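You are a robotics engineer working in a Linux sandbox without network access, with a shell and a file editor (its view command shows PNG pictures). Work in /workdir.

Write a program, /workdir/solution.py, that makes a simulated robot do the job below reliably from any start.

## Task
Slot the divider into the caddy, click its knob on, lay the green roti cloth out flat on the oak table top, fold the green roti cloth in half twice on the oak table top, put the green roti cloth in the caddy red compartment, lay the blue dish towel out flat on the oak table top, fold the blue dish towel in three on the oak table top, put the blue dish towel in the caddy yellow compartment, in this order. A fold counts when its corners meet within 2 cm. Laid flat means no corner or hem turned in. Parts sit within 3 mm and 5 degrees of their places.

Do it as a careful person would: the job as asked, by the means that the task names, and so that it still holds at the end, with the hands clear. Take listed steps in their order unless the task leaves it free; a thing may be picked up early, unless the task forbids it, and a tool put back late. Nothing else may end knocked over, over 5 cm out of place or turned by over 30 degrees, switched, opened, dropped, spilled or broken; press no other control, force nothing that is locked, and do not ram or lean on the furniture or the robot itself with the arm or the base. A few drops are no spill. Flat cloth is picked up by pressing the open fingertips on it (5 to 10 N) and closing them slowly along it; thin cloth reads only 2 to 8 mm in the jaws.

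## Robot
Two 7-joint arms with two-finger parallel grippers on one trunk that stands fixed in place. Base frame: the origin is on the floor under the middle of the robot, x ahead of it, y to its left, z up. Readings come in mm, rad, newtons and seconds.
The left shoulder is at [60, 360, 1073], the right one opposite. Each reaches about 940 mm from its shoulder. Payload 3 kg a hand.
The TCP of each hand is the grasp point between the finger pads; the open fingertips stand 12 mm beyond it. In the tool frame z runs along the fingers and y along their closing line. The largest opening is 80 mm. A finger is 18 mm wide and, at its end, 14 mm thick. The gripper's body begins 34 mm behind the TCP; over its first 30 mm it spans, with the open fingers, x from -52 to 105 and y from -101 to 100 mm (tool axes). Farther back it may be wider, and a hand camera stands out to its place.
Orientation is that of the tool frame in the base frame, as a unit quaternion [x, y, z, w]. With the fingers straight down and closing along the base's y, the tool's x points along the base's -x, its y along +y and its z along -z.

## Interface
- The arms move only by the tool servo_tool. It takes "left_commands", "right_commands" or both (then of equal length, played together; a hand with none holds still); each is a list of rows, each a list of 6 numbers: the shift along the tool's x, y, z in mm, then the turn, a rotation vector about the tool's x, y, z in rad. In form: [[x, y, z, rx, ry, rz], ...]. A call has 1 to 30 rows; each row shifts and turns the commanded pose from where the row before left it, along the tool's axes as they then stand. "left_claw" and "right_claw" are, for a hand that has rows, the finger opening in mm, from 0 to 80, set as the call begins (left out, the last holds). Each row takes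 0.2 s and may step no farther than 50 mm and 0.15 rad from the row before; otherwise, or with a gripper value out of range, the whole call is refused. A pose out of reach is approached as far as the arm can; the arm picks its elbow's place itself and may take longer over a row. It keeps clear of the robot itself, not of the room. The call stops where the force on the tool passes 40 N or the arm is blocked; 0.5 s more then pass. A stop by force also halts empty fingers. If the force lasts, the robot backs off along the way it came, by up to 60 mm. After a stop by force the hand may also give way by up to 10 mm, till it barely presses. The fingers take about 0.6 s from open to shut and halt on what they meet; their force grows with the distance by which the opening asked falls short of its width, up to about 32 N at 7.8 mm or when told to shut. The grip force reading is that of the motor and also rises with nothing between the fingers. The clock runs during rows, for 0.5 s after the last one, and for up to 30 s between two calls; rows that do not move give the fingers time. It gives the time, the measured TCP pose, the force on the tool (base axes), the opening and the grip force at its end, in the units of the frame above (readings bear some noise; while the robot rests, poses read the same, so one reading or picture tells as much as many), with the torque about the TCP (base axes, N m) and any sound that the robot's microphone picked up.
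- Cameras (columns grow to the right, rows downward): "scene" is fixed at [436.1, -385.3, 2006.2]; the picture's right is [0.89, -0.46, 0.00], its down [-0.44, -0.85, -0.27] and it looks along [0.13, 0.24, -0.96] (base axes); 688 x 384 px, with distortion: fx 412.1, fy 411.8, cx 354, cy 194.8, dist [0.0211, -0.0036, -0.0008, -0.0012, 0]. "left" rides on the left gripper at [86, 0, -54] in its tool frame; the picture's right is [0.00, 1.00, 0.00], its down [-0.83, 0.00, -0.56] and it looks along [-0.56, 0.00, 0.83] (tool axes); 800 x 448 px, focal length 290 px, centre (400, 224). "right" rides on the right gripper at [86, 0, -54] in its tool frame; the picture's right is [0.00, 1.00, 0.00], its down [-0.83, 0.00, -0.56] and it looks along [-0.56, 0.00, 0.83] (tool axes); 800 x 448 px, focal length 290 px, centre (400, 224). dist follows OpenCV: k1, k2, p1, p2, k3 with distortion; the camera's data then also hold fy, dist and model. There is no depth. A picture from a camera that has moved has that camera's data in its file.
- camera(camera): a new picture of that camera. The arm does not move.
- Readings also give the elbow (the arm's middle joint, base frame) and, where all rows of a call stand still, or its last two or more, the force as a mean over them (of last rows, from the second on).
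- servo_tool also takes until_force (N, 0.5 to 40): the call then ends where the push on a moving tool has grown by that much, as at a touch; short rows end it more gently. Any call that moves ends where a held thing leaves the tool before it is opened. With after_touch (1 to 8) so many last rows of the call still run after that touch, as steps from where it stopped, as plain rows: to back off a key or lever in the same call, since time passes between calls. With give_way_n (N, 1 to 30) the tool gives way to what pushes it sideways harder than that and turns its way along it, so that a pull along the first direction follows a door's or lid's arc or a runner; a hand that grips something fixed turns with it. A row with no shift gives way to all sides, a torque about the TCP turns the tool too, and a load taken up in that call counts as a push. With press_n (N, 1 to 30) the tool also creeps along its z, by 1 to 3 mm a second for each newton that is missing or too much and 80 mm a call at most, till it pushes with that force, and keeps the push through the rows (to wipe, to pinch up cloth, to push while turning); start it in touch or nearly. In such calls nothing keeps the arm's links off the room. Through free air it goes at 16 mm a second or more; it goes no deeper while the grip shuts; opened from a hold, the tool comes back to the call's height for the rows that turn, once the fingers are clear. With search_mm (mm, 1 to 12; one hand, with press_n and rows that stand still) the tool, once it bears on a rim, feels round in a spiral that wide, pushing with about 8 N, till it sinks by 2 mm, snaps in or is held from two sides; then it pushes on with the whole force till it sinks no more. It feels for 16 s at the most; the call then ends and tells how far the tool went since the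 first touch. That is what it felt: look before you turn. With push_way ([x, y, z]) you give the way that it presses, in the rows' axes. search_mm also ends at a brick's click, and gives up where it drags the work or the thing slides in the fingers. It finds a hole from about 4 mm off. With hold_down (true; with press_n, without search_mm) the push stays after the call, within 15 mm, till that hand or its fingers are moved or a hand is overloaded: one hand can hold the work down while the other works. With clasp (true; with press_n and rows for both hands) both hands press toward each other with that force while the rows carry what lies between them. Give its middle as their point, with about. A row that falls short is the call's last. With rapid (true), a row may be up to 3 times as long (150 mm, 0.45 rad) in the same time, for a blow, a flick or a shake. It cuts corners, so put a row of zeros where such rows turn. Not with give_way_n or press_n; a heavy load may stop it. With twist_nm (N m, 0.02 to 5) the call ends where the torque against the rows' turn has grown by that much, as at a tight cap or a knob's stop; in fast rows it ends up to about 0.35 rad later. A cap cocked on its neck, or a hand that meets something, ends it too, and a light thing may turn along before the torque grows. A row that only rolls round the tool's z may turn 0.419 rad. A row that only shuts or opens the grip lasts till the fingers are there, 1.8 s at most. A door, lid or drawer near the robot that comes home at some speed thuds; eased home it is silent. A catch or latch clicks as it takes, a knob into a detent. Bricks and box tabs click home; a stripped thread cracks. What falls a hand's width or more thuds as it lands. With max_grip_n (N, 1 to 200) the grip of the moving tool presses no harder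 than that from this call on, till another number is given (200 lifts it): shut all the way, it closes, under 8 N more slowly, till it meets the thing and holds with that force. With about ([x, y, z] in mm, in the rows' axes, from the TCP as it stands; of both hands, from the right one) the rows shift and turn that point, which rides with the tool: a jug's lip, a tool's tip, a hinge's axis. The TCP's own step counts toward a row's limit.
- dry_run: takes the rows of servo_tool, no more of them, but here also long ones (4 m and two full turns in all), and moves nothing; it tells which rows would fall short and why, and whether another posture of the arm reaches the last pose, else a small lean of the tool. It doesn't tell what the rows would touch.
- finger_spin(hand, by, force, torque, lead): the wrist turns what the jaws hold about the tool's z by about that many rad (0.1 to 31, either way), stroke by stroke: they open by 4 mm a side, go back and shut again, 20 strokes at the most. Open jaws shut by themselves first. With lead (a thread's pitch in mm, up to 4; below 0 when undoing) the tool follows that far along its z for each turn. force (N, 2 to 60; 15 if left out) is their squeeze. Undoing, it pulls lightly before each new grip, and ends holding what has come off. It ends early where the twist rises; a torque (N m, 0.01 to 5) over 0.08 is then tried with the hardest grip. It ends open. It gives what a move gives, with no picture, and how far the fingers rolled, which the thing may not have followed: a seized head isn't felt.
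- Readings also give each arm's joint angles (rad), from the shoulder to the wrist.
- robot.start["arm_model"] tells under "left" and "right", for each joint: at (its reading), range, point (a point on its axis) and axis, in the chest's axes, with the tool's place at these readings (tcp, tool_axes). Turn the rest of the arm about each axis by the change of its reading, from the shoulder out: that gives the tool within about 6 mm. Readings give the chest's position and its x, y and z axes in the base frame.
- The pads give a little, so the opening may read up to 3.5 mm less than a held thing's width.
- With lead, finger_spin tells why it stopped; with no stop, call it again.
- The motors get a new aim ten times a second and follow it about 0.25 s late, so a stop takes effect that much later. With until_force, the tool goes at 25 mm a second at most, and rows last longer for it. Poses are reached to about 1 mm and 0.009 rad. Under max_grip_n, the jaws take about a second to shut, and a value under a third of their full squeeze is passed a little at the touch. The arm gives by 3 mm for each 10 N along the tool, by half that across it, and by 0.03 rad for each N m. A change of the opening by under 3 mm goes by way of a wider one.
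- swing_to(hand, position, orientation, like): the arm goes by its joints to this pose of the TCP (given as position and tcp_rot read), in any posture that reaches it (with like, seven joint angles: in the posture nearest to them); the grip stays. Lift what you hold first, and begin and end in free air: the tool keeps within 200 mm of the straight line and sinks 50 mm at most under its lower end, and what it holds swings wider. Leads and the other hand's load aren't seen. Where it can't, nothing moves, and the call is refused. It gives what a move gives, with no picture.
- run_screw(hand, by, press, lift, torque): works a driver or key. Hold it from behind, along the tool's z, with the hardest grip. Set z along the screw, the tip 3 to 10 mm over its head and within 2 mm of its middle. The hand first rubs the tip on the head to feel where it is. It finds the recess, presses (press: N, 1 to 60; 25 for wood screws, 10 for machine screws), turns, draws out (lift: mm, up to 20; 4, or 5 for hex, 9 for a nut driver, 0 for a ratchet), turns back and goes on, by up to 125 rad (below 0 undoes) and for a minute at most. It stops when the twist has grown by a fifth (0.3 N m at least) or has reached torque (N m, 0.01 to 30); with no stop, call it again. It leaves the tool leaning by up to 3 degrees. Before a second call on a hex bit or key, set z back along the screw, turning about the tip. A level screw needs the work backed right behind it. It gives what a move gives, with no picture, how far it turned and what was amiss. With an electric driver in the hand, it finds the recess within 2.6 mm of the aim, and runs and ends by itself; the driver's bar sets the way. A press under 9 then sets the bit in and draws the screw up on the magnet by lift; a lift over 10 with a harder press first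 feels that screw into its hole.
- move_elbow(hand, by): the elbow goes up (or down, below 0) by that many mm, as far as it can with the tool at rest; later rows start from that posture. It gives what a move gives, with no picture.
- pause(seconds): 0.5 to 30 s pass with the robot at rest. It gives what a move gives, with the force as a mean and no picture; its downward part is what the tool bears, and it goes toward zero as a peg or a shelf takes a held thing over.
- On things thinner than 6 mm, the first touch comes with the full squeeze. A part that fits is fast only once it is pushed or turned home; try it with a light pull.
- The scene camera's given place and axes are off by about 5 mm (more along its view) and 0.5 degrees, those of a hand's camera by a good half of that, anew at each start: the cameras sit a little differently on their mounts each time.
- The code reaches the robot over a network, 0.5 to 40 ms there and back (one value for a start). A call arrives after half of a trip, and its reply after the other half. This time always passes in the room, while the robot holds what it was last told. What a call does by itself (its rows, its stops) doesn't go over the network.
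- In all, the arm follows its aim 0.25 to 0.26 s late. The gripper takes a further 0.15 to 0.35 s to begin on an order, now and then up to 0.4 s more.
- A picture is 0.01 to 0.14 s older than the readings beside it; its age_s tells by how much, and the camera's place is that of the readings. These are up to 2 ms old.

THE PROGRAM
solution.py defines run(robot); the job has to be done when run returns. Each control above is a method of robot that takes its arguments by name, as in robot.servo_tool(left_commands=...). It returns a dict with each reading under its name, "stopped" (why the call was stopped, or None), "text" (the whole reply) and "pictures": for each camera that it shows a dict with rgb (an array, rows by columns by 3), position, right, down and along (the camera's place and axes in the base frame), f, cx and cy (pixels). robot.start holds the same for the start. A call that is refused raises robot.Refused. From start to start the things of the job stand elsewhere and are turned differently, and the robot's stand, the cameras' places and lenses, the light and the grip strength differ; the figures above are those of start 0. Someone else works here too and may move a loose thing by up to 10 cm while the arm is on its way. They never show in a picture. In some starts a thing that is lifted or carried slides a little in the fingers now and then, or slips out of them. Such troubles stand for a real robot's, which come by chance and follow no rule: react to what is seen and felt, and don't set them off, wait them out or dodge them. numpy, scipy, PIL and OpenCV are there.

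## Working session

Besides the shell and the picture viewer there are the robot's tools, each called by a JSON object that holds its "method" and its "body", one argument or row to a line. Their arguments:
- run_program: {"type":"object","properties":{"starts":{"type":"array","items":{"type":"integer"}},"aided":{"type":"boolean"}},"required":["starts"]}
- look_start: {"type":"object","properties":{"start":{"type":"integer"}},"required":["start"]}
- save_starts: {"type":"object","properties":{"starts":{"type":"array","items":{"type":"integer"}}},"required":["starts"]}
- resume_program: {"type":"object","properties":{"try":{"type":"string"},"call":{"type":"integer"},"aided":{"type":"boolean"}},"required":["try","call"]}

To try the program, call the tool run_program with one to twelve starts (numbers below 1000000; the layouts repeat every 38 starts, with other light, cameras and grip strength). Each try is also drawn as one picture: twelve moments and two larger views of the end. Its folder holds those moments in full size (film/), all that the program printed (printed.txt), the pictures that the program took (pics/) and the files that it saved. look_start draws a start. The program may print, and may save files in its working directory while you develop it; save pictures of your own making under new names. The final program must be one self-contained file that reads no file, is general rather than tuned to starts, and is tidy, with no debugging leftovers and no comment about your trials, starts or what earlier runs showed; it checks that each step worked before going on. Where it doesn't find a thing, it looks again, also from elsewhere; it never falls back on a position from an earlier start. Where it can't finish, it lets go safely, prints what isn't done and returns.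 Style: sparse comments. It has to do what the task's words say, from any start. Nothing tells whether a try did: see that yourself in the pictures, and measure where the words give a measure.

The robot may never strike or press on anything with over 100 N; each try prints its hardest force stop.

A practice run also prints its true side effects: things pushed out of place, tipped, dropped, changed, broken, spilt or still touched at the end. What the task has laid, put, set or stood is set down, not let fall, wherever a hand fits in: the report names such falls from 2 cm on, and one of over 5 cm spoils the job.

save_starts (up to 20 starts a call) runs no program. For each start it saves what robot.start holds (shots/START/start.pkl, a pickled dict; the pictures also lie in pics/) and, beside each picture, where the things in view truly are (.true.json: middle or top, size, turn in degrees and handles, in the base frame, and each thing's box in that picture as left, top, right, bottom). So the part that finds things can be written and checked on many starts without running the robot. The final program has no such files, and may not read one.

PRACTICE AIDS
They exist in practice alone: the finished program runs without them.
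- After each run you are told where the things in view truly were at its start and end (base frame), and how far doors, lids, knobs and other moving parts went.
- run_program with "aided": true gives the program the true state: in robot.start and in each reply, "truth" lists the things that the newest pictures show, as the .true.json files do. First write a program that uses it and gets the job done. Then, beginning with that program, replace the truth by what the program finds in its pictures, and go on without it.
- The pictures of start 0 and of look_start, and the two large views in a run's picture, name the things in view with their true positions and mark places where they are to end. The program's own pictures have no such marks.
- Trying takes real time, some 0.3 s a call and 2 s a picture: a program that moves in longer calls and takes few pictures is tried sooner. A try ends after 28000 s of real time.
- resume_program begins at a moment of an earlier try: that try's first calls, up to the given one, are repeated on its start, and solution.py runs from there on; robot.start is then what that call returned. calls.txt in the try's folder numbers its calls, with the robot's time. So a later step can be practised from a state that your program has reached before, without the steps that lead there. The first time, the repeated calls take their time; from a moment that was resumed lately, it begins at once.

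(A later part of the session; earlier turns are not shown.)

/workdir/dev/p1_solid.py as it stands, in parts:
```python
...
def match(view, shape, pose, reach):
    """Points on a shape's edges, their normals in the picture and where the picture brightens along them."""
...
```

{"method": "run_program", "body": {
  "starts": [341,342,343,344,345,346,347,348]
}}

```text
start 341: the program ran to its end; ended at 804 s after 443 calls; force stops 7, the hardest at 40 N; side effects: none; picture: runs/048_start341/film.png
truly, at the start (base frame, mm): caddy divider middle [708.0, -230.0, 767.0], turned -7.0 degrees; divider knob middle [679.0, 71.0, 742.0], turned 130.0 degrees; green roti cloth middle [449.0, 327.0, 745.0]; oak table top top [630.0, 0.0, 730.0], turned -90.0 degrees; caddy red compartment top [480.0, -417.0, 736.0], turned -90.0 degrees; blue dish towel middle [697.0, 285.0, 747.0]; divider holder middle [708.0, -230.0, 741.0], turned -97.0 degrees; linen caddy middle [480.0, -328.0, 755.0], turned -90.0 degrees
truly, at the end (base frame, mm): caddy divider middle [480.0, -319.0, 767.0], turned -90.0 degrees; divider knob middle [480.0, -319.0, 799.0], turned 95.0 degrees; green roti cloth middle [435.0, -410.0, 742.0]; oak table top top [630.0, 0.0, 730.0], turned -90.0 degrees; caddy red compartment top [480.0, -417.0, 736.0], turned -90.0 degrees; blue dish towel middle [485.0, -231.0, 741.0]; caddy yellow compartment top [480.0, -230.0, 736.0], turned -90.0 degrees; linen caddy middle [480.0, -328.0, 755.0], turned -90.0 degrees; divider holder middle [709.0, -230.0, 741.0], turned -97.0 degrees; turmeric cup middle [575.0, 675.0, 753.0], turned -90.0 degrees; saffron cup middle [660.0, 675.0, 753.0], turned -90.0 degrees; sumac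 cup middle [575.0, 755.0, 753.0], turned -90.0 degrees; cumin cup middle [660.0, 755.0, 753.0], turned -90.0 degrees
rigid t64 onel onel | 32 next | 47 hem | 69 hem | 84 d8 g5 s5 w 2.8 2.0 (18 3 L283 o-42,-6 s-27) Starting over with the green cloth: its lower half would not lie straight
| 84 d5 g6 s2 w 2.0 1.7 (6 4 L278 o-14,-4 s-13) [ 290 142 298 143 d9 s0 ] w 1.8 4.2 [ 149 150 154 150 d9 s17 ] w 3.2 [ 147 149 140 149 d14 s20 ] t426
| 37 onel relax | 42 MISS hem | 44 MISS hem | 44 hem | 37 hem | 36 onel | 50 skew | 53 hem | 96 d8 g7 s4 hem | 94 d22 g26 s12 hemX | 98 d5 g7 s4 w 2.7 2.5 [ 131 259 133 261 d8 s47 ] w 11.4 3.8 [ 252 128 267 134 d11 s34 ] t802

start 342: the program ran to its end; ended at 1067 s after 558 calls; force stops 2, the hardest at 40 N; side effects: none; picture: runs/048_start342/film.png
truly, at the start (base frame, mm): caddy divider middle [789.0, -328.0, 767.0], turned -12.0 degrees; divider knob middle [767.0, -152.0, 742.0], turned -93.0 degrees; green roti cloth middle [481.0, 359.0, 746.0]; oak table top top [680.0, -50.0, 730.0], turned -90.0 degrees; caddy red compartment top [530.0, -467.0, 736.0], turned -90.0 degrees; blue dish towel middle [772.0, 228.0, 751.0]; caddy yellow compartment top [530.0, -280.0, 736.0], turned -90.0 degrees; linen caddy middle [530.0, -378.0, 755.0], turned -90.0 degrees; chilli cup middle [540.0, 625.0, 753.0], turned -90.0 degrees
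truly, at the end (base frame, mm): caddy divider middle [531.0, -370.0, 767.0], turned -90.0 degrees; divider knob middle [531.0, -370.0, 799.0], turned -110.0 degrees; green roti cloth middle [615.0, 94.0, 733.0]; oak table top top [680.0, -50.0, 730.0], turned -90.0 degrees; caddy red compartment top [530.0, -467.0, 736.0], turned -90.0 degrees; blue dish towel middle [674.0, 408.0, 741.0]; caddy yellow compartment top [530.0, -280.0, 736.0], turned -90.0 degrees; chilli cup middle [540.0, 625.0, 753.0], turned -90.0 degrees; turmeric cup middle [625.0, 625.0, 753.0], turned -90.0 degrees; nigella cup middle [540.0, 705.0, 753.0], turned -90.0 degrees; sumac cup middle [625.0, 705.0, 753.0], turned -90.0 degrees; saffron cup middle [710.0, 625.0, 753.0], turned -90.0 degrees; cumin cup middle [710.0, 705.0, 753.0], turned -90.0 degrees; salt cup middle [625.0, 785.0, 753.0], turned -90.0 degrees; linen caddy middle [530.0, -378.0, 755.0], turned -90.0 degrees
RETRY rigid t68 onel onel | 29 next | 28 next | 33 skew | 26 skew | 47 hem | 74 d39 g48 s37 hem | 78 d22 g30 s15 hemX | 80 d17 g23 s33 hem | 82 d18 g21 s9 hemX | 82 d16 g20 s4 BRUSH | 82 d14 g20 s7 BRUSH | 83 d12 g16 s6 BRUSH | 83 d12 g16 s7 hemX | 83 d10 g10 s12 BRUSH | 82 d4 g5 s13 hem | 80 d10 g11 s23 hemX | 82 d12 g16 s14 BRUSH | 82 d9 g14 s15 hemX | 82 d13 g11 s16 BRUSH | 82 d13 g9 s17 onel | 30 skew | 45 hem | 71 hem | 69 hem | 73 d18 g9 s58 hem | 77 d17 g18 s43 hem relax | 81 d13 g13 s13 hemX | 80 d18 g22 s15 BRUSH | 79 d14 g18 s14 hemX | 76 d19 g18 s23 BRUSH Not done (it would not lie flat): lay the roti cloth flat; fold the roti cloth; put the roti cloth into the red compartment; lay the towel flat; fold the towel; put the towel into the yellow compartment

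start 343: the program ran to its end; ended at 1407 s after 739 calls; force stops 1, the hardest at 40 N; side effects: none; picture: runs/048_start343/film.png
truly, at the start (base frame, mm): caddy divider middle [833.0, -291.0, 767.0], turned -5.0 degrees; divider knob middle [762.0, 3.0, 742.0], turned 132.0 degrees; green roti cloth middle [528.0, 319.0, 747.0]; oak table top top [680.0, -50.0, 730.0], turned -90.0 degrees; caddy red compartment top [530.0, -467.0, 736.0], turned -90.0 degrees; blue dish towel middle [829.0, 236.0, 747.0]; caddy yellow compartment top [530.0, -280.0, 736.0], turned -90.0 degrees; linen caddy middle [530.0, -378.0, 755.0], turned -90.0 degrees; divider holder middle [833.0, -291.0, 741.0], turned -95.0 degrees; turmeric cup middle [625.0, 625.0, 753.0], turned -90.0 degrees; chilli cup middle [540.0, 625.0, 753.0], turned -90.0 degrees
truly, at the end (base frame, mm): caddy divider middle [531.0, -370.0, 767.0], turned -90.0 degrees; divider knob middle [531.0, -370.0, 799.0], turned 104.0 degrees; green roti cloth middle [484.0, -470.0, 741.0]; oak table top top [680.0, -50.0, 730.0], turned -90.0 degrees; caddy red compartment top [530.0, -467.0, 736.0], turned -90.0 degrees; blue dish towel middle [532.0, -289.0, 740.0]; caddy yellow compartment top [530.0, -280.0, 736.0], turned -90.0 degrees; linen caddy middle [530.0, -378.0, 755.0], turned -90.0 degrees; chilli cup middle [540.0, 625.0, 753.0], turned -90.0 degrees; turmeric cup middle [625.0, 625.0, 753.0], turned -90.0 degrees; nigella cup middle [540.0, 705.0, 753.0], turned -90.0 degrees; saffron cup middle [710.0, 625.0, 753.0], turned -90.0 degrees; sumac cup middle [625.0, 705.0, 753.0], turned -90.0 degrees; divider holder middle [833.0, -291.0, 741.0], turned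 -95.0 degrees; cumin cup middle [710.0, 705.0, 753.0], turned -90.0 degrees
rigid t69 onel onel | 28 next | 26 next | 61 hem | 80 d24 g25 s15 hemX | 77 d12 g6 s36 hem | 83 d4 g3 s6 w 2.7 2.0 (5 4 L294 o12,1 s5) [ 294 137 287 147 d6 s0 ] w 2.1 4.5 [ 143 160 150 147 d7 s0 ] Starting over with the green cloth: its corners do not meet (outline 143, 160, 150, 147 mm)
| 22 onel | 27 next | 50 hem | 81 d7 g6 s7 w 2.0 2.2 (9 2 L271 o-14,-7 s0) Starting over with the green cloth: its lower half would not lie straight
| 77 d10 g10 s38 hem | 82 d13 g12 s3 hemX | 81 d11 g12 s13 BRUSH | 81 d6 g6 s12 hem | 82 d8 g7 s10 w 2.0 3.0 (9 7 L279 o5,13 s-13) [ 295 144 286 131 d14 s24 ] w 2.0 2.5 [ 142 157 149 146 d22 s34 ] Starting over with the green cloth: its corners do not meet (outline 142, 157, 149, 146 mm)
| 21 onel | 31 onel MISS | 31 onel | 40 skew | 40 next | 39 onel relax | 31 next | 53 hem | 78 d15 g18 s19 hemX | 81 d15 g19 s11 BRUSH | 81 d4 g5 s11 w 2.7 2.2 (9 4 L282 o-21,-5 s-11) [ 289 143 295 144 d3 s0 ] w 3.3 2.9 [ 149 154 143 144 d9 s14 ] w 3.7 [ 147 149 148 143 d7 s0 ] t1216
| 40 onel relax | 34 next | 85 d22 g8 s47 hem | 99 d4 g4 s-1 w 4.6 2.9 [ 133 261 133 261 d6 s0 ] w 4.2 6.3 [ 254 140 260 123 d7 s49 ] t1406

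start 344: the program ran to its end; ended at 1728 s after 944 calls; force stops 1, the hardest at 40 N; side effects: none; picture: runs/048_start344/film.png
truly, at the start (base frame, mm): caddy divider middle [735.0, -348.0, 767.0], turned -2.0 degrees; divider knob middle [766.0, -163.0, 742.0], turned -95.0 degrees; green roti cloth middle [489.0, 326.0, 748.0]; oak table top top [680.0, -50.0, 730.0], turned -90.0 degrees; caddy red compartment top [530.0, -467.0, 736.0], turned -90.0 degrees; blue dish towel middle [746.0, 284.0, 749.0]; caddy yellow compartment top [530.0, -280.0, 736.0], turned -90.0 degrees
truly, at the end (base frame, mm): caddy divider middle [531.0, -371.0, 767.0], turned -90.0 degrees; divider knob middle [531.0, -371.0, 799.0], turned -111.0 degrees; green roti cloth middle [490.0, -464.0, 742.0]; oak table top top [680.0, -50.0, 730.0], turned -90.0 degrees; caddy red compartment top [530.0, -469.0, 736.0], turned -90.0 degrees; blue dish towel middle [529.0, -289.0, 740.0]; caddy yellow compartment top [530.0, -282.0, 736.0], turned -90.0 degrees; linen caddy middle [530.0, -379.0, 755.0], turned -90.0 degrees; chilli cup middle [540.0, 625.0, 753.0], turned -90.0 degrees; divider holder middle [737.0, -348.0, 741.0], turned -92.0 degrees; turmeric cup middle [625.0, 625.0, 753.0], turned -90.0 degrees; nigella cup middle [540.0, 705.0, 753.0], turned -90.0 degrees; saffron cup middle [710.0, 625.0, 753.0], turned -90.0 degrees; sumac cup middle [625.0, 705.0, 753.0], turned -90.0 degrees; cumin cup middle [710.0, 705.0, 753.0], turned -90.0 degrees
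rigid t74 onel onel | 37 skew | 57 hem | 82 d4 g3 s6 w 2.4 2.0 (8 3 L275 o-2,-7 s13) Starting over with the green cloth: its lower half would not lie straight
| 78 d9 g9 s38 hem | 83 d4 g4 s11 w 2.0 2.4 (5 2 L290 o0,7 s-18) [ 294 138 294 145 d2 s32 ] w 1.6 2.7 [ 154 152 144 145 d13 s44 ] Starting over with the green cloth: its corners do not meet (outline 154, 152, 144, 145 mm)
| 21 onel | 29 skew | 49 hem | 67 hem | 81 d3 g2 s10 hem | 84 d5 g5 s6 w 1.8 1.9 (9 5 L266 o-8,-4 s2) Starting over with the green cloth: its lower half would not lie straight
| 80 d8 g4 s19 hem | 83 d11 g14 s8 hemX | 79 d7 g7 s17 hem | 77 d4 g3 s14 hem | 84 d7 g9 s7 w 2.0 1.9 (6 5 L267 o-11,-12 s-5) Starting over with the green cloth: its lower half would not lie straight
| 81 d11 g13 s10 hemX | 78 d6 g7 s21 hem | 79 d7 g7 s18 hem relax | 84 d8 g10 s9 w 2.1 2.1 (9 5 L271 o-11,-10 s-3) Starting over with the green cloth: its lower half would not lie straight
| 80 d9 g8 s17 hem | 84 d9 g13 s9 hemX | 80 d5 g5 s13 hem | 77 d2 g5 s16 hem | 84 d6 g8 s5 w 2.2 1.9 (8 4 L281 o-12,-11 s0) [ 299 143 292 146 d7 s18 ] w 2.0 3.1 [ 151 164 148 148 d13 s22 ] Starting over with the green cloth: its corners do not meet (outline 151, 164, 148, 148 mm)
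| 22 onel | 33 next | 27 hem | 69 hem | 78 d21 g21 s34 hem | 82 d17 g18 s14 hemX | 82 d9 g9 s7 BRUSH | 83 d7 g7 s8 w 2.1 2.2 (5 6 L276 o-12,7 s-18) [ 292 141 295 145 d8 s12 ] w 2.5 11.4 MISS [ 295 146 293 144 ] w 2.9 11.3 MISS [ 298 149 285 142 ] w 5.2 5.1 [ 152 159 149 146 d11 s24 ] w 3.2 [ 153 156 147 143 d14 s32 ] t1509
| 39 onel relax | 31 next | 80 hem | 98 d5 g5 s0 hem | 99 d4 g5 s1 w 2.6 3.5 [ 130 263 136 263 d5 s0 ] w 3.4 6.1 [ 252 122 264 140 d12 s17 ] t1727

start 345: the program ran to its end; ended at 1194 s after 661 calls; force stops 0; side effects: none; picture: runs/048_start345/film.png
truly, at the start (base frame, mm): caddy divider middle [825.0, -290.0, 767.0], turned 1.0 degrees; divider knob middle [891.0, -233.0, 742.0], turned -30.0 degrees; green roti cloth middle [514.0, 340.0, 749.0]; oak table top top [730.0, -50.0, 730.0], turned -90.0 degrees; caddy red compartment top [580.0, -467.0, 736.0], turned -90.0 degrees; blue dish towel middle [775.0, 154.0, 747.0]; caddy yellow compartment top [580.0, -280.0, 736.0], turned -90.0 degrees; linen caddy middle [580.0, -378.0, 755.0], turned -90.0 degrees
truly, at the end (base frame, mm): caddy divider middle [579.0, -375.0, 767.0], turned -90.0 degrees; divider knob middle [579.0, -375.0, 799.0], turned -38.0 degrees; green roti cloth middle [532.0, -465.0, 741.0]; oak table top top [730.0, -50.0, 730.0], turned -90.0 degrees; caddy red compartment top [580.0, -473.0, 736.0], turned -90.0 degrees; blue dish towel middle [582.0, -293.0, 741.0]; caddy yellow compartment top [579.0, -286.0, 736.0], turned -90.0 degrees; linen caddy middle [580.0, -383.0, 755.0], turned -90.0 degrees; chilli cup middle [590.0, 625.0, 753.0], turned -90.0 degrees; divider holder middle [825.0, -290.0, 741.0], turned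 -89.0 degrees; turmeric cup middle [675.0, 625.0, 753.0], turned -90.0 degrees; nigella cup middle [590.0, 705.0, 753.0], turned -90.0 degrees; sumac cup middle [675.0, 705.0, 753.0], turned -90.0 degrees; cardamom cup middle [590.0, 785.0, 753.0], turned -90.0 degrees
rigid t69 onel onel | 28 skew | 44 hem relax | 83 d5 g4 s4 w 2.1 2.2 (4 3 L293 o-3,-7 s7) [ 294 144 290 145 d4 s0 ] w 1.7 2.9 [ 152 149 140 147 d12 s0 ] w 3.0 [ 154 152 134 139 d8 s0 ] t339
| 44 onel | 41 MISS next | 43 hem | 70 hem | 96 d5 g6 s7 hem | 97 d6 g7 s0 w 2.7 10.9 MISS [ 363 253 356 254 ] w 2.4 4.6 [ 133 271 125 270 d7 s21 ] Starting over with the blue cloth: its corners do not meet (outline 133, 271, 125, 270 mm)
| 35 onel | 44 hem | 79 hem | 79 hem | 99 d8 g8 s0 w 2.5 7.9 MISS [ 366 256 369 259 ] w 2.0 5.6 MISS [ 363 256 358 257 ] w 3.1 2.4 [ 132 270 106 274 d11 s34 ] Starting over with the blue cloth: its corners do not meet (outline 132, 270, 106, 274 mm)
| 32 onel | 28 next | 58 hem | 97 d4 g3 s2 w 2.6 2.7 [ 162 267 130 264 d16 s35 ] Starting over with the blue cloth: its corners do not meet (outline 162, 267, 130, 264 mm)
| 38 onel | 37 next | 65 hem | 91 d4 g5 s26 hem | 92 d6 g6 s25 hem | 99 d7 g7 s4 w 2.9 2.7 [ 130 261 133 260 d9 s0 ] w 3.7 3.3 [ 257 127 263 125 d8 s0 ] t1193

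start 346: the program ran to its end; ended at 1902 s after 1003 calls; force stops 0; side effects: none; picture: runs/048_start346/film.png
truly, at the start (base frame, mm): caddy divider middle [688.0, -251.0, 767.0], turned 4.0 degrees; divider knob middle [891.0, -215.0, 742.0], turned 141.0 degrees; green roti cloth middle [405.0, 388.0, 747.0]; oak table top top [630.0, 0.0, 730.0], turned -90.0 degrees; caddy red compartment top [480.0, -417.0, 736.0], turned -90.0 degrees; blue dish towel middle [793.0, 269.0, 747.0]; caddy yellow compartment top [480.0, -230.0, 736.0], turned -90.0 degrees; linen caddy middle [480.0, -328.0, 755.0], turned -90.0 degrees
truly, at the end (base frame, mm): caddy divider middle [479.0, -321.0, 767.0], turned -90.0 degrees; divider knob middle [479.0, -321.0, 799.0], turned 131.0 degrees; green roti cloth middle [601.0, 157.0, 732.0]; oak table top top [630.0, 0.0, 730.0], turned -90.0 degrees; caddy red compartment top [480.0, -419.0, 736.0], turned -90.0 degrees; blue dish towel middle [654.0, 473.0, 743.0]; caddy yellow compartment top [480.0, -232.0, 736.0], turned -90.0 degrees; linen caddy middle [480.0, -330.0, 755.0], turned -90.0 degrees; chilli cup middle [490.0, 675.0, 753.0], turned -90.0 degrees
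rigid t72 onel onel | 41 next | 61 hem | 82 d10 g10 s6 hemX relax relax | 80 d9 g10 s14 BRUSH | 80 d9 g10 s13 hemX | 84 d8 g8 s4 w 1.6 2.0 (4 6 L279 o3,-5 s11) [ 296 143 294 145 d8 s0 ] w 2.2 10.3 MISS [ 296 145 283 144 ] w 4.2 10.9 MISS [ 298 144 284 145 ] w 2.3 3.4 [ 151 164 147 141 d17 s30 ] Starting over with the green cloth: its corners do not meet (outline 151, 164, 147, 141 mm)
| 22 onel | 32 next | 55 hem | 81 d6 g6 s13 hem | 81 d21 g26 s9 hemX | 76 d10 g10 s28 hem | 83 d9 g9 s6 w 3.3 2.1 (4 14 L266 o-31,-22 s6) Starting over with the green cloth: its lower half would not lie straight
| 81 d8 g6 s16 onel | 18 onel MISS | 19 onel | 43 skew | 46 hem | 63 hem | 81 d5 g5 s8 w 1.9 2.1 (19 4 L287 o9,-12 s24) Starting over with the green cloth: its lower half would not lie straight
| 81 d10 g10 s12 hemX | 82 d6 g5 s4 w 1.5 2.0 (9 5 L285 o-19,-17 s3) [ 293 140 290 141 d4 s0 ] w 3.8 9.3 MISS [ 292 140 282 142 ] w 4.0 2.7 [ 164 157 135 148 d12 s34 ] Starting over with the green cloth: its corners do not meet (outline 164, 157, 135, 148 mm)
| 22 onel | 23 onel relax | 30 next | 62 hem | 65 hem | 66 onel | 38 next | 36 next | 52 next | 54 hem | 82 d15 g18 s10 hemX | 82 d7 g10 s7 BRUSH | 82 d14 g17 s8 hemX | 82 d11 g16 s10 BRUSH | 83 d11 g14 s7 nextX | 83 d9 g12 s4 BRUSH | 82 d8 g12 s4 hemX | 78 d15 g16 s17 BRUSH | 80 d16 g20 s17 hemX | 82 d10 g14 s6 BRUSH | 82 d5 g6 s6 w 1.9 2.1 (5 9 L281 o-15,6 s-11) [ 295 145 293 145 d7 s0 ] w 2.7 3.1 [ 160 169 144 150 d14 s37 ] Starting over with the green cloth: its corners do not meet (outline 160, 169, 144, 150 mm)
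| 23 onel | 35 skew | 48 hem Not done (it would not lie flat): lay the roti cloth flat; fold the roti cloth; put the roti cloth into the red compartment; lay the towel flat; fold the towel; put the towel into the yellow compartment

start 347: the program ran to its end; ended at 1915 s after 981 calls; force stops 4, the hardest at 40 N; side effects: none; picture: runs/048_start347/film.png
truly, at the start (base frame, mm): caddy divider middle [713.0, -208.0, 767.0], turned 4.0 degrees; divider knob middle [868.0, -226.0, 742.0], turned 97.0 degrees; green roti cloth middle [453.0, 317.0, 751.0]; oak table top top [630.0, 0.0, 730.0], turned -90.0 degrees; caddy red compartment top [480.0, -417.0, 736.0], turned -90.0 degrees; blue dish towel middle [770.0, 308.0, 749.0]; caddy yellow compartment top [480.0, -230.0, 736.0], turned -90.0 degrees; linen caddy middle [480.0, -328.0, 755.0], turned -90.0 degrees
truly, at the end (base frame, mm): caddy divider middle [479.0, -320.0, 767.0], turned -90.0 degrees; divider knob middle [479.0, -320.0, 799.0], turned 88.0 degrees; green roti cloth middle [583.0, 162.0, 735.0]; oak table top top [630.0, 0.0, 730.0], turned -90.0 degrees; caddy red compartment top [480.0, -418.0, 736.0], turned -90.0 degrees; blue dish towel middle [667.0, 457.0, 745.0]; caddy yellow compartment top [480.0, -231.0, 736.0], turned -90.0 degrees; linen caddy middle [480.0, -328.0, 755.0], turned -90.0 degrees; divider holder middle [713.0, -208.0, 741.0], turned -86.0 degrees
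rigid t67 onel onel | 25 onel | 30 MISS next | 30 hem | 82 d10 g12 s7 hemX | 84 d7 g8 s3 w 1.9 2.0 (5 5 L282 o-15,-3 s-14) relax [ 289 140 297 142 d7 s0 ] w 2.6 8.2 MISS [ 291 143 286 144 ] w 3.9 10.3 MISS [ 290 145 288 144 ] w 4.6 9.6 MISS [ 290 144 284 145 ] w 3.1 8.8 MISS [ 291 145 282 146 ] Starting over with the green cloth: the pinch would not take
| 42 onel MISS | 41 onel | 31 next | 23 onel | 27 next | 20 next | 64 next | 69 skew | 57 hem | 71 hem | 81 d6 g9 s14 hemX | 82 d7 g8 s6 w 2.4 1.9 (7 6 L287 o22,-11 s33) [ 296 144 293 145 d6 s0 ] w 2.4 1.9 MISS [ 289 141 291 145 ] w 2.4 3.4 [ 151 167 157 142 d23 s37 ] Starting over with the green cloth: its corners do not meet (outline 151, 167, 157, 142 mm)
| 22 onel | 26 onel relax | 29 next | 27 skew | 38 next | 39 skew | 26 onel | 27 next relax | 35 next | 38 hem | 39 next | 41 onel relax | 25 hem | 53 next | 78 d6 g4 s30 hem | 81 d12 g11 s16 hemX | 82 d8 g11 s15 BRUSH | 82 d7 g7 s15 hem | 82 d7 g7 s8 w 2.1 2.2 (6 7 L278 o-17,-19 s10) [ 289 145 294 146 d6 s0 ] w 2.4 2.1 MISS [ 284 144 292 144 ] w 9.7 4.0 MISS [ 288 143 282 144 ] w 3.5 3.8 [ 161 178 169 144 d16 s18 ] Starting over with the green cloth: its corners do not meet (outline 161, 178, 169, 144 mm)
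| 25 onel | 28 onel | 28 onel relax | 20 onel | 22 onel | 26 next | 45 hem Not done (it would not lie flat): lay the roti cloth flat; fold the roti cloth; put the roti cloth into the red compartment; lay the towel flat; fold the towel; put the towel into the yellow compartment

start 348: the program ran to its end; ended at 1909 s after 1021 calls; force stops 1, the hardest at 40 N; side effects: none; picture: runs/048_start348/film.png
truly, at the start (base frame, mm): caddy divider middle [795.0, -190.0, 767.0], turned 19.0 degrees; divider knob middle [576.0, -91.0, 742.0], turned 66.0 degrees; green roti cloth middle [467.0, 361.0, 747.0]; oak table top top [680.0, -50.0, 730.0], turned -90.0 degrees; caddy red compartment top [530.0, -467.0, 736.0], turned -90.0 degrees; blue dish towel middle [790.0, 174.0, 751.0]; caddy yellow compartment top [530.0, -280.0, 736.0], turned -90.0 degrees; linen caddy middle [530.0, -378.0, 755.0], turned -90.0 degrees
truly, at the end (base frame, mm): caddy divider middle [530.0, -370.0, 767.0], turned -90.0 degrees; divider knob middle [530.0, -370.0, 799.0], turned 39.0 degrees; green roti cloth middle [704.0, 73.0, 742.0]; oak table top top [680.0, -50.0, 730.0], turned -90.0 degrees; caddy red compartment top [530.0, -468.0, 736.0], turned -90.0 degrees; blue dish towel middle [717.0, 415.0, 742.0]; caddy yellow compartment top [530.0, -281.0, 736.0], turned -90.0 degrees; divider holder middle [795.0, -190.0, 741.0], turned -71.0 degrees; saffron cup middle [710.0, 625.0, 753.0], turned -90.0 degrees; linen caddy middle [530.0, -378.0, 755.0], turned -90.0 degrees
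rigid t69 onel onel | 26 skew | 32 hem | 68 hem | 80 d33 g35 s10 hemX | 84 d12 g17 s5 BRUSH | 83 d9 g13 s7 hemX | 81 d10 g13 s14 BRUSH | 81 d9 g10 s13 nextX | 53 onel | 42 skew | 51 hem | 83 d14 g18 s7 hemX | 84 d16 g16 s2 BRUSH | 84 d6 g6 s0 w 1.9 2.1 (6 8 L286 o-10,-13 s25) [ 299 145 294 144 d9 s23 ] w 5.7 8.6 MISS [ 300 146 280 145 ] w 4.0 2.7 [ 160 168 146 151 d24 s41 ] Starting over with the green cloth: its corners do not meet (outline 160, 168, 146, 151 mm)
| 23 onel | 31 onel | 29 skew | 43 MISS hem | 43 hem | 60 next | 61 hem | 68 hem | 81 d8 g8 s6 w 1.7 2.2 (17 7 L277 o-33,-7 s-20) Starting over with the green cloth: its lower half would not lie straight
| 84 d12 g12 s2 hemX | 84 d8 g7 s1 w 1.7 2.0 (4 10 L284 o-7,-18 s10) [ 296 146 294 144 d7 s27 ] w 2.6 9.6 MISS [ 295 146 288 146 ] w 3.2 3.8 [ 150 154 150 147 d10 s0 ] w 8.8 [ 146 161 144 143 d17 s40 ] Starting over with the green cloth: its corners do not meet (outline 146, 161, 144, 143 mm)
| 21 oner | 23 onel | 21 next | 40 next | 67 hem | 82 d11 g10 s6 hemX | 73 d21 g17 s34 hem relax | 80 d17 g13 s18 hemX | 83 d12 g13 s4 BRUSH | 83 d12 g12 s7 BRUSH | 83 d12 g13 s7 hemX | 84 d12 g12 s10 BRUSH | 84 d8 g9 s13 w 2.2 1.9 (5 5 L285 o8,-22 s14) [ 296 137 291 148 d8 s29 ] w 2.5 8.2 MISS [ 294 132 283 151 ] w 9.8 8.8 MISS [ 300 141 281 148 ] w 2.6 10.6 MISS [ 299 142 277 147 ] w 2.9 10.0 MISS [ 299 141 277 148 ] Starting over with the green cloth: the pinch would not take
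| 41 onel MISS | 41 onel | 18 onel | 17 onel relax | 20 MISS next | 20 next Not done (it would not lie flat): lay the roti cloth flat; fold the roti cloth; put the roti cloth into the red compartment; lay the towel flat; fold the towel; put the towel into the yellow compartment
```

```bash
cd /workdir; cat dev/t_pk.py; python dev/t_pk.py green 048_; ls runs/048_start341 | grep -v '^k' | tr '\n' ' '
```

```text
exec(open('/workdir/dev/t_opt.py').read().split("if __name__")[0])
import re
def packets(d,col):
    n=0; cad=None; lines=open(d+'/log.txt').read().split('\n')
    for i,l in enumerate(lines):
        if l.startswith('caddy ') : x=re.findall(r'-?[0-9.]+',l); cad=(np.array(x[:3],float),m.turn(m.UP,float(x[3])/573)); table=cad[0][:2]+[150,328]
        if l.startswith('look') and cad is not None:
            n=int(l.split()[1]); v=view(d,n); h=v.origin[2]-730
            if v.axes[2,2]>-0.9 or not 250<h<400 or v.width<70: continue
            fence=None; z=732; c=v.hit(np.array([400,200]),732)[:2]
            if lines[i+1].startswith('refit'):
                x=re.findall(r'-?[0-9.]+',lines[i+1]); C=(np.array(x[:3],float)/10,m.turn(m.UP,float(x[3])/573))
                fence=np.array([(C[0]+C[1]@m.vec(x*145,y,0))[:2] for x,y in zip((-1,1,1,-1),np.repeat(m.BAY[col]+m.vec(2,-2),2))]); z=739.5
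            try: s=m.Sheet(v,col,np.maximum(table-m.TABLE+10,c-300),np.minimum(table+m.TABLE-10,c+300),z,fence)
            except m.Trouble: continue
            if s.area and 0.85<s.area/np.prod(m.PACKET[col])<1.35 and (fence is not None or c[1]>table[1]-80) and s.quad()[1].max()<45: yield n,v,s,z,fence is not None
col=sys.argv[1]; ims=[]
for r in sys.argv[2:]:
  for d in sorted(glob.glob(f'/workdir/runs/{r}*')):
    for n,v,s,z,inside in packets(d,col):
        q,dents=s.quad(); sp=[]; tips=[]
        for k in range(4):
            out=m.heading(-m.unit(q[k-1]-q[k])-m.unit(q[k-3]-q[k])); t=[s.rim[np.argmax(s.rim@m.way(out+e))] for e in (-0.42,0.42)]; tips+=t; sp.append(s.stagger(q[k]))
        g=np.linalg.norm(s.rim[:,None]-q,axis=2).min(0)
        H=np.ptp(s.rim,axis=0).max()/2+14; lo=(s.rim.min(0)+s.rim.max(0))/2-H; S=330 if col=='green' else 495; cell=2*H/S
        im=np.ascontiguousarray(v.plan(lo,lo+2*H+1,z,cell)[0][:S,:S,::-1]); im=np.clip(im*(215/np.percentile(im,97)),0,255).astype(np.uint8)
        for p in tips: cv2.circle(im,tuple(int(x) for x in (p-lo)/cell),2,(255,0,255),-1)
        im=np.ascontiguousarray(im.transpose(1,0,2)[::-1,::-1])
        cv2.line(im,(5,6),(5+int(20/cell),6),(0,255,255),2)
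        cv2.putText(im,'%s/%d d%d g%d sp%s %s'%(d.split('start')[1],n,dents.max(),g.max(),','.join('%d'%x for x in sp),' '.join('%d'%x for x in m.sides_of(q))),(2,S-4),0,0.4,(0,255,255),1); ims.append(im)
N=6 if col=='green' else 4
ims+=[ims[0]*0]*(-len(ims)%N)
cv2.imwrite('/workdir/view/a.png',np.vstack([np.hstack(ims[k:k+N]) for k in range(0,len(ims),N)]))
c021_quarter.png calls.txt film film.png j007_jaws_l.png j008_jaws_r.png j012_jaws_l.png j013_jaws_r.png j019_jaws_l.png j020_jaws_r.png j023_jaws_r.png j038_jaws_l.png j039_jaws_r.png j041_jaws_l.png j042_jaws_r.png log.txt p043_hang_l.png p044_hang_r.png p045_down_l.png p046_down_r.png pics printed.txt s001_one.png s002_one.png s003_next.png s004_hem.png s005_hem.png s006_flat.png s009_freel.png s010_freer.png s011_flat.png s014_freel.png s015_freer.png s016_fold.png s022_fold.png s024_fold.png s025_one.png s026_hem.png s027_hem.png s028_hem.png s029_hem.png s030_one.png s031_skew.png s032_hem.png s033_hem.png s034_hem.png s035_flat.png s040_fold.png s047_fold.png solution.py w017_seed_l.png w018_seed_r.png w036_seed_l.png w037_seed_r.png 
```

View /workdir/view/a.png

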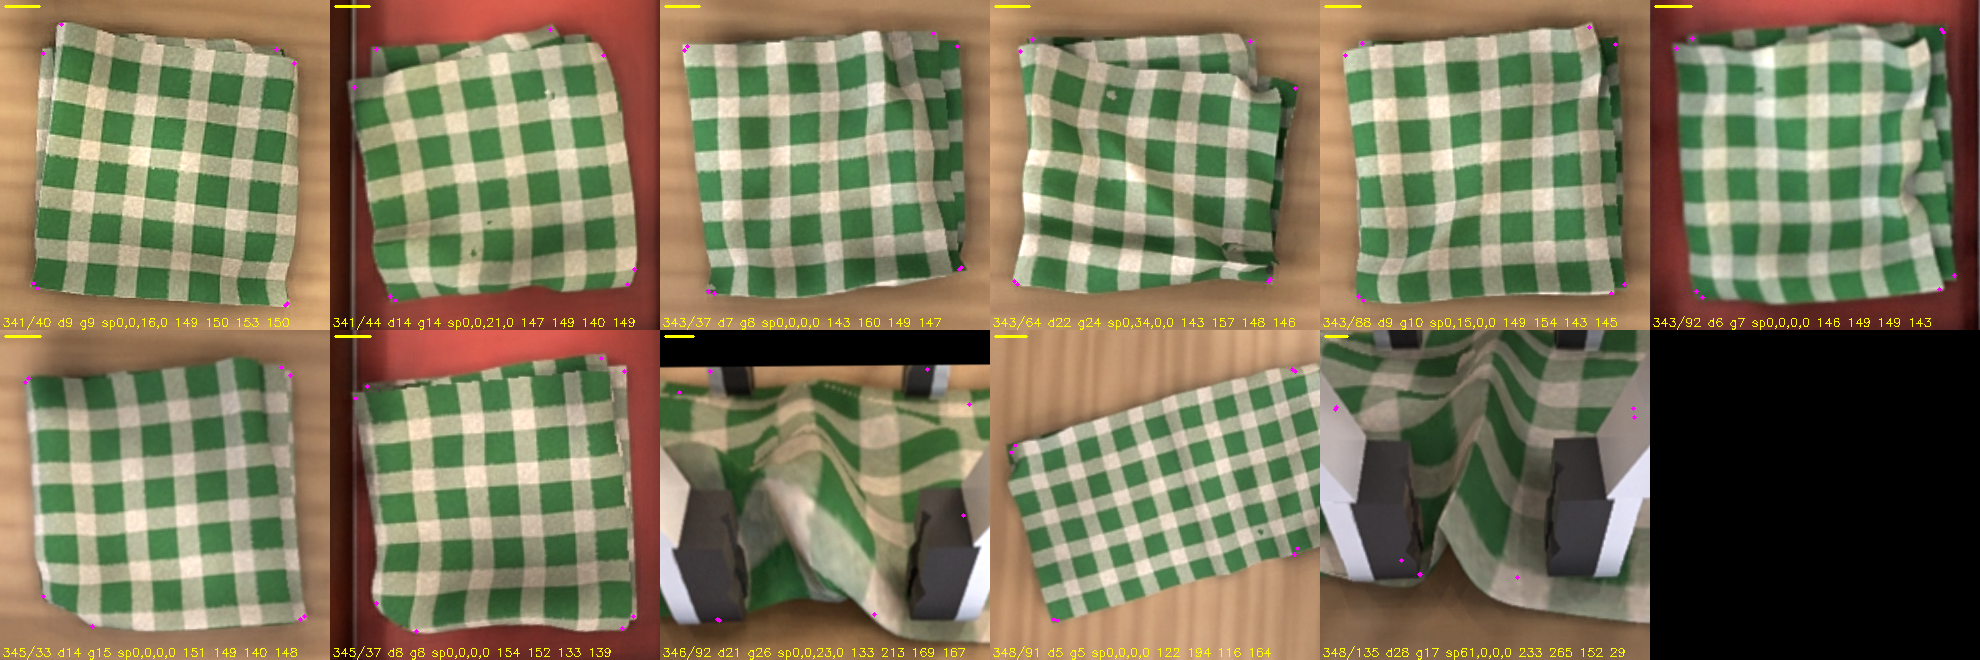

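```bash
cd /workdir; grep -n "def view" -A8 dev/t_opt.py; ls runs/048_start346/pics | sed -n '1,4p;98,104p' | tr '\n' ' '; ls runs/048_start346/pics | wc -l; ls runs/048_start346/k*.pkl | wc -l
cat > dev/t_q2.py <<'E'
import glob,cv2,numpy as np,sys,os,re
rows=[]
for d in sorted(glob.glob('/workdir/runs/%s*'%sys.argv[1])):
    fs=sorted([f for f in os.listdir(d) if re.match(r'[a-jl-z]\d\d\d_.*png',f)],key=lambda f:int(f[1:4]))
    for i,f in enumerate(fs):
        if 'quarter' in f:
            jl,jr=[cv2.imread(d+'/'+x) for x in fs[i-2:i]]
            s=cv2.imread(d+'/'+fs[i+1]); 
            g=(s[...,1].astype(int)>s[...,2].astype(int)+25)&(s[...,1].astype(int)>s[...,0].astype(int)+10); g=cv2.erode(g.astype(np.uint8),np.ones((3,3)))
            y,x=np.median(np.argwhere(g),0).astype(int); s=cv2.copyMakeBorder(s,100,100,100,100,0)[y:y+200,x:x+200]
            s=cv2.resize(s,(280,280)); cv2.putText(s,d[-3:]+'/'+f[1:4],(2,12),0,0.45,(0,255,255),1)
            rows.append(np.hstack([jl[:280,20:200],jr[:280,20:200],s]))
rows+=[rows[0]*0]*(-len(rows)%3)
cv2.imwrite('/workdir/view/a.png',np.vstack([np.hstack(rows[k:k+3]) for k in range(0,len(rows),3)]))
E
python dev/t_q2.py 048_
```

```text
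3:def view(d,n):
4-    f=glob.glob(d+'/k%03d_*.pkl'%n)[0]; v=m.View.__new__(m.View); v.__dict__.update(pickle.load(open(f,'rb'))); v.rgb=cv2.imread(lk.pics(d)[n-1])[:,:,::-1].copy(); return v
5-def surveys(d,col):
6-    n=0
7-    for l in open(d+'/log.txt'):
8-        if l.startswith('look'): n=int(l.split()[1])
9-        if l.startswith('survey '+col): yield n
10-def setup(d,col):
11-    sid=int(d.split('start')[1])%38
000_left.json 000_left.png 000_right.json 000_right.png 242_left.png 243_right.json 243_right.png 251_left.json 251_left.png 252_right.json 252_right.png 284
139
```

View /workdir/view/a.png

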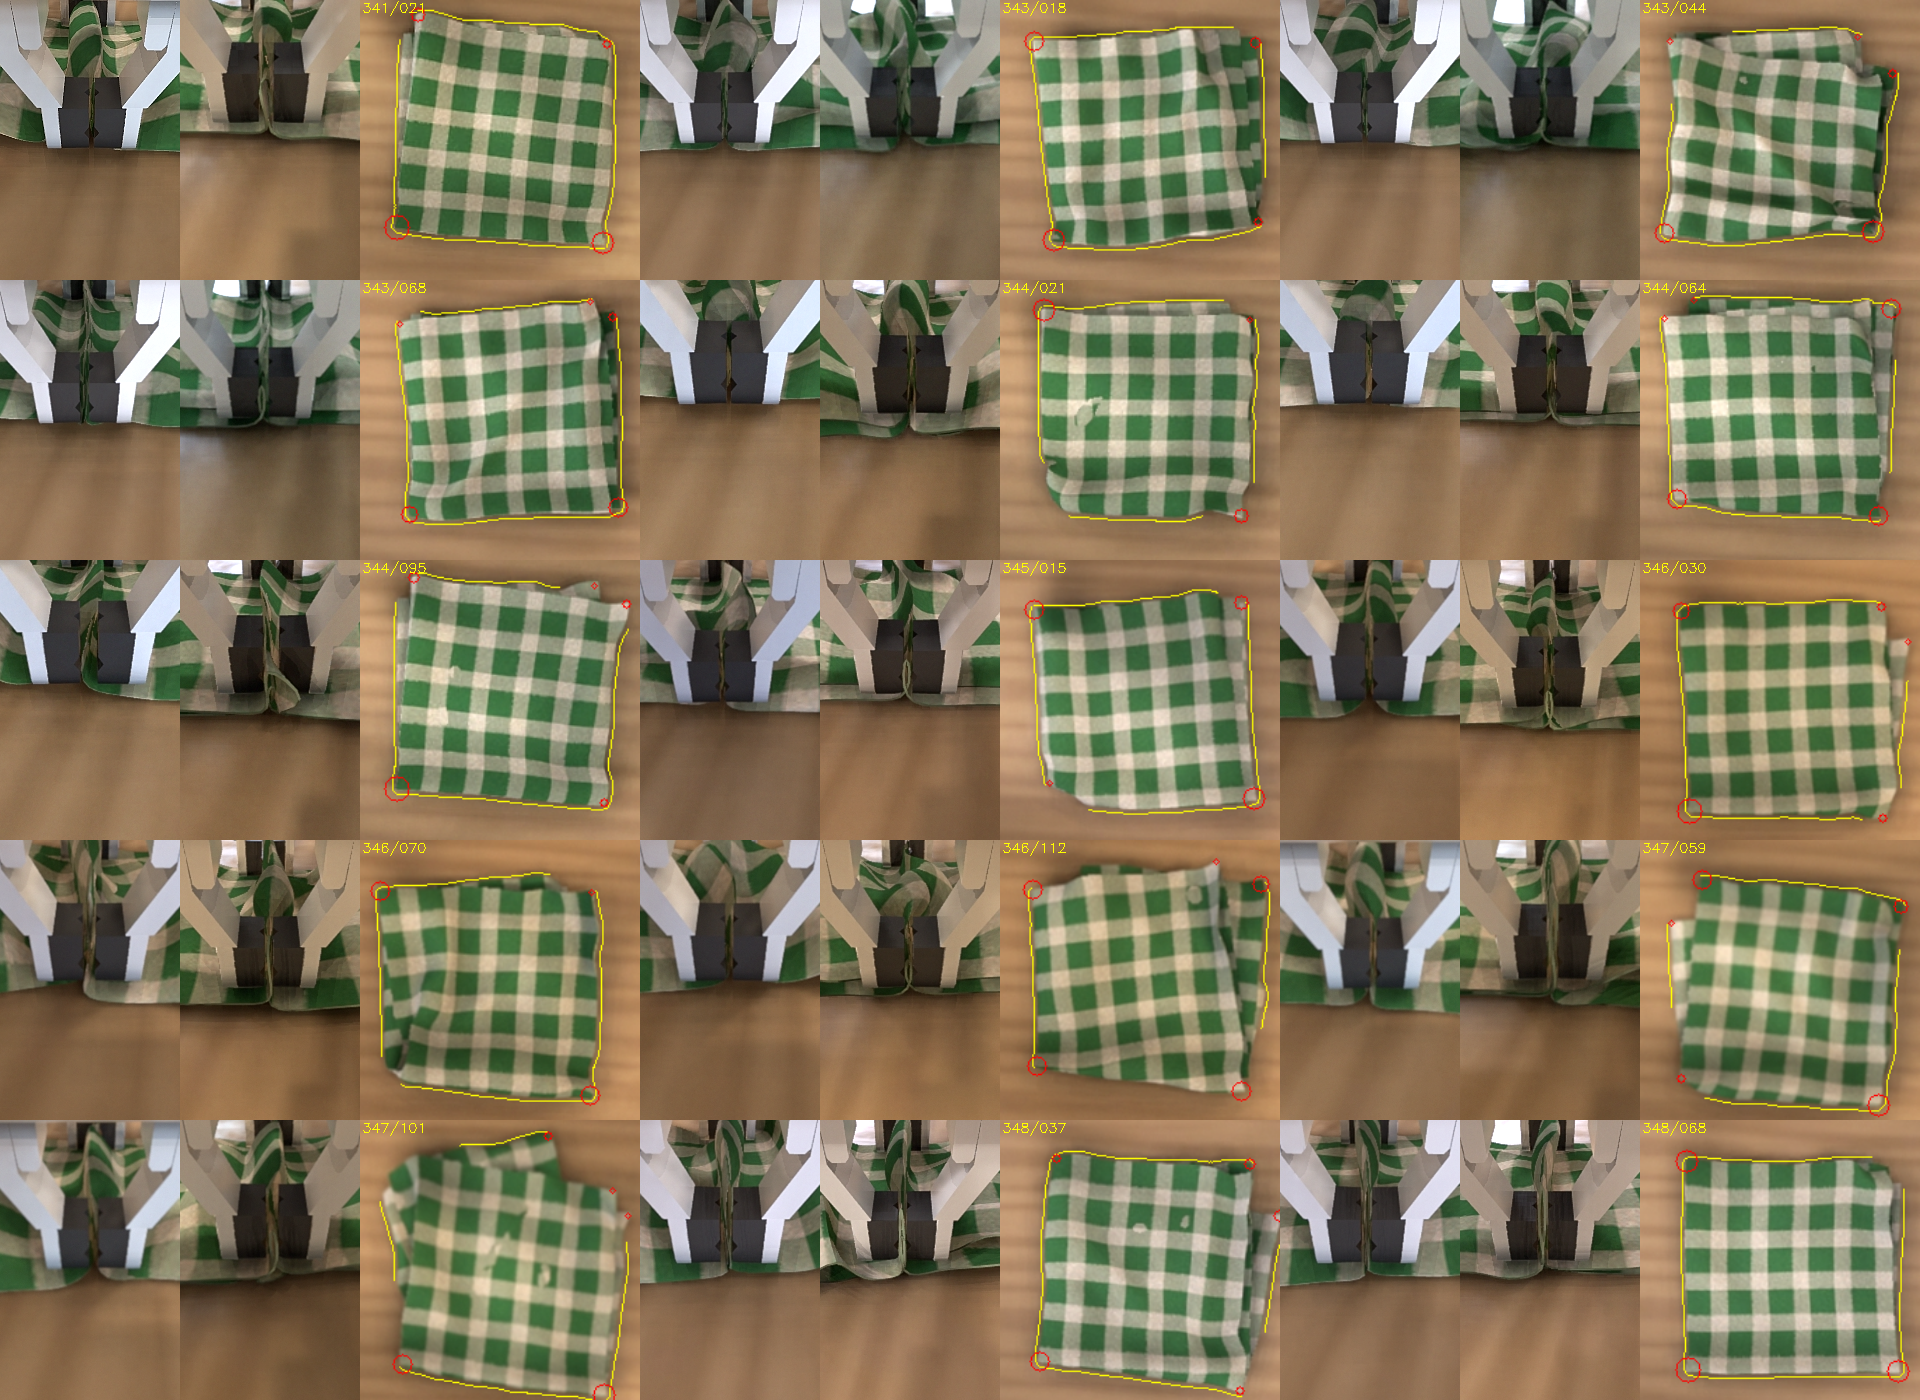

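```bash
cd /workdir; cat dev/lk.py; sed -i 's/sorted(\(glob[^)]*)\))/sorted(\1,key=lambda f:int(f.split("\/")[-1].split("_")[0]))/' dev/lk.py; cat dev/lk.py; cat dev/t_shut.py; grep -n "widths\|^lift" runs/048_start347/log.txt | head -30
```

```text
import glob,cv2,numpy as np
def pics(d): return [p for p in sorted(glob.glob(d+'/pics/*.png')) if not p.split('/')[-1].startswith('000')]
def look(d,n):
    i=cv2.imread(pics(d)[n-1]); return np.clip(i*(210/np.percentile(i,98)),0,255).astype(np.uint8)
def after(d,key,which=-1):
    log=open(d+'/log.txt').read().split('\n')
    k=[i for i,l in enumerate(log) if l.startswith(key)][which]
    return int([l.split() for l in log[k:] if l.startswith('look')][0][1])
import glob,cv2,numpy as np
def pics(d): return [p for p in sorted(glob.glob(d+'/pics/*.png'),key=lambda f:int(f.split("/")[-1].split("_")[0])) if not p.split('/')[-1].startswith('000')]
def look(d,n):
    i=cv2.imread(pics(d)[n-1]); return np.clip(i*(210/np.percentile(i,98)),0,255).astype(np.uint8)
def after(d,key,which=-1):
    log=open(d+'/log.txt').read().split('\n')
    k=[i for i,l in enumerate(log) if l.startswith(key)][which]
    return int([l.split() for l in log[k:] if l.startswith('look')][0][1])
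import sys,glob,cv2,numpy as np
rows=[]
for pat in sys.argv[1:]:
  for f in sorted(glob.glob(f'/workdir/runs/{pat}/w*shut_r.png')):
    d=f.rsplit('/',1)[0]; n=int(f.rsplit('/',1)[1][1:4])
    r=cv2.imread(f); l=cv2.imread([g for g in sorted(glob.glob(d+'/w*seed_r.png')) if int(g.rsplit('/',1)[1][1:4])<n][-1])
    nxt=[g for g in sorted(glob.glob(d+'/s[0-9]*_fold.png')) if int(g.rsplit('/',1)[1][1:4])>n]
    if not nxt: continue
    im=cv2.imread(nxt[0])
    m=((im[...,0]==0)&(im[...,1]==255)&(im[...,2]==255))|((im[...,0]==0)&(im[...,1]==0)&(im[...,2]==255))
    ys,xs=np.nonzero(m); c=((xs.min()+xs.max())/2,(ys.min()+ys.max())/2)
    pk=cv2.resize(cv2.getRectSubPix(im,(220,220),c),(160,160))
    row=np.hstack([l[30:190,130:430],r[30:190,40:520],pk]); cv2.putText(row,d.split('start')[1]+' %d'%n,(5,15),0,0.5,(0,255,255),1)
    rows.append(row)
rows+=[rows[0]*0]*(len(rows)%2)
cv2.imwrite('/workdir/view/a.png',np.vstack([np.hstack(rows[i:i+2]) for i in range(0,len(rows),2)]))
18:lifted t 22.0 [] ('l', [500.5, 442.1, 980.5], [0.2, 0.5, -0.1], 80.0, array([-0.48 , -0.175,  0.295,  2.515,  0.075,  0.798, -1.14 ])) ('r', [713.4, -208.2, 803.0], [-0.4, -0.2, -1.4], 7.9, array([ 0.089,  0.742,  0.154,  1.712, -0.161,  0.696, -1.321]))
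43:lifted t 57.4 [] ('l', [497.5, 440.0, 979.3], [0.3, 1.1, 1.2], 80.0, array([-0.457, -0.182,  0.278,  2.527,  0.072,  0.789, -1.141])) ('r', [859.4, -225.6, 779.2], [0.3, -0.4, 0.4], 23.8, array([ 0.161,  1.14 ,  0.009,  1.094, -0.009,  0.661,  0.002]))
60:widths 42 [2.6]
65:widths 42 [3.5]
73:widths 42 [6.3]
80:widths 40 [0.7, 3.0]
86:widths 48 [2.2, 2.6]
95:widths 40 [2.2, 1.8]
102:lift [733.8, 138.0] 83.3 249.5 0 0 -0.5
105:widths 40 [1.9, 2.0]
114:lift [545.6, 136.8] 102.7 129.7 0 0 0
129:widths 56 [2.6, 8.2]
133:lift [544.3, 138.9] 102.4 120.1 0 0 0
143:widths 62 [3.9, 10.3]
147:lift [544.6, 136.5] 104.0 120.9 0 0 0
160:widths 46 [4.6, 9.6]
164:lift [546.1, 137.3] 103.2 127.0 0 0 0
175:widths 54 [3.1, 8.8]
186:widths 34 [0.2]
191:widths 34 [1.6]
198:widths 40 [3.7, 2.7]
207:widths 42 [2.0]
214:widths 40 [2.1, 2.9]
223:widths 40 [2.3, 1.9]
232:widths 40 [1.8, 1.6]
241:widths 40 [1.9, 2.8]
250:widths 40 [1.8, 2.0]
259:widths 40 [2.2, 1.9]
269:widths 40 [2.1, 1.8]
276:lift [740.6, 127.9] 85.5 240.5 0 0 -0.5
```

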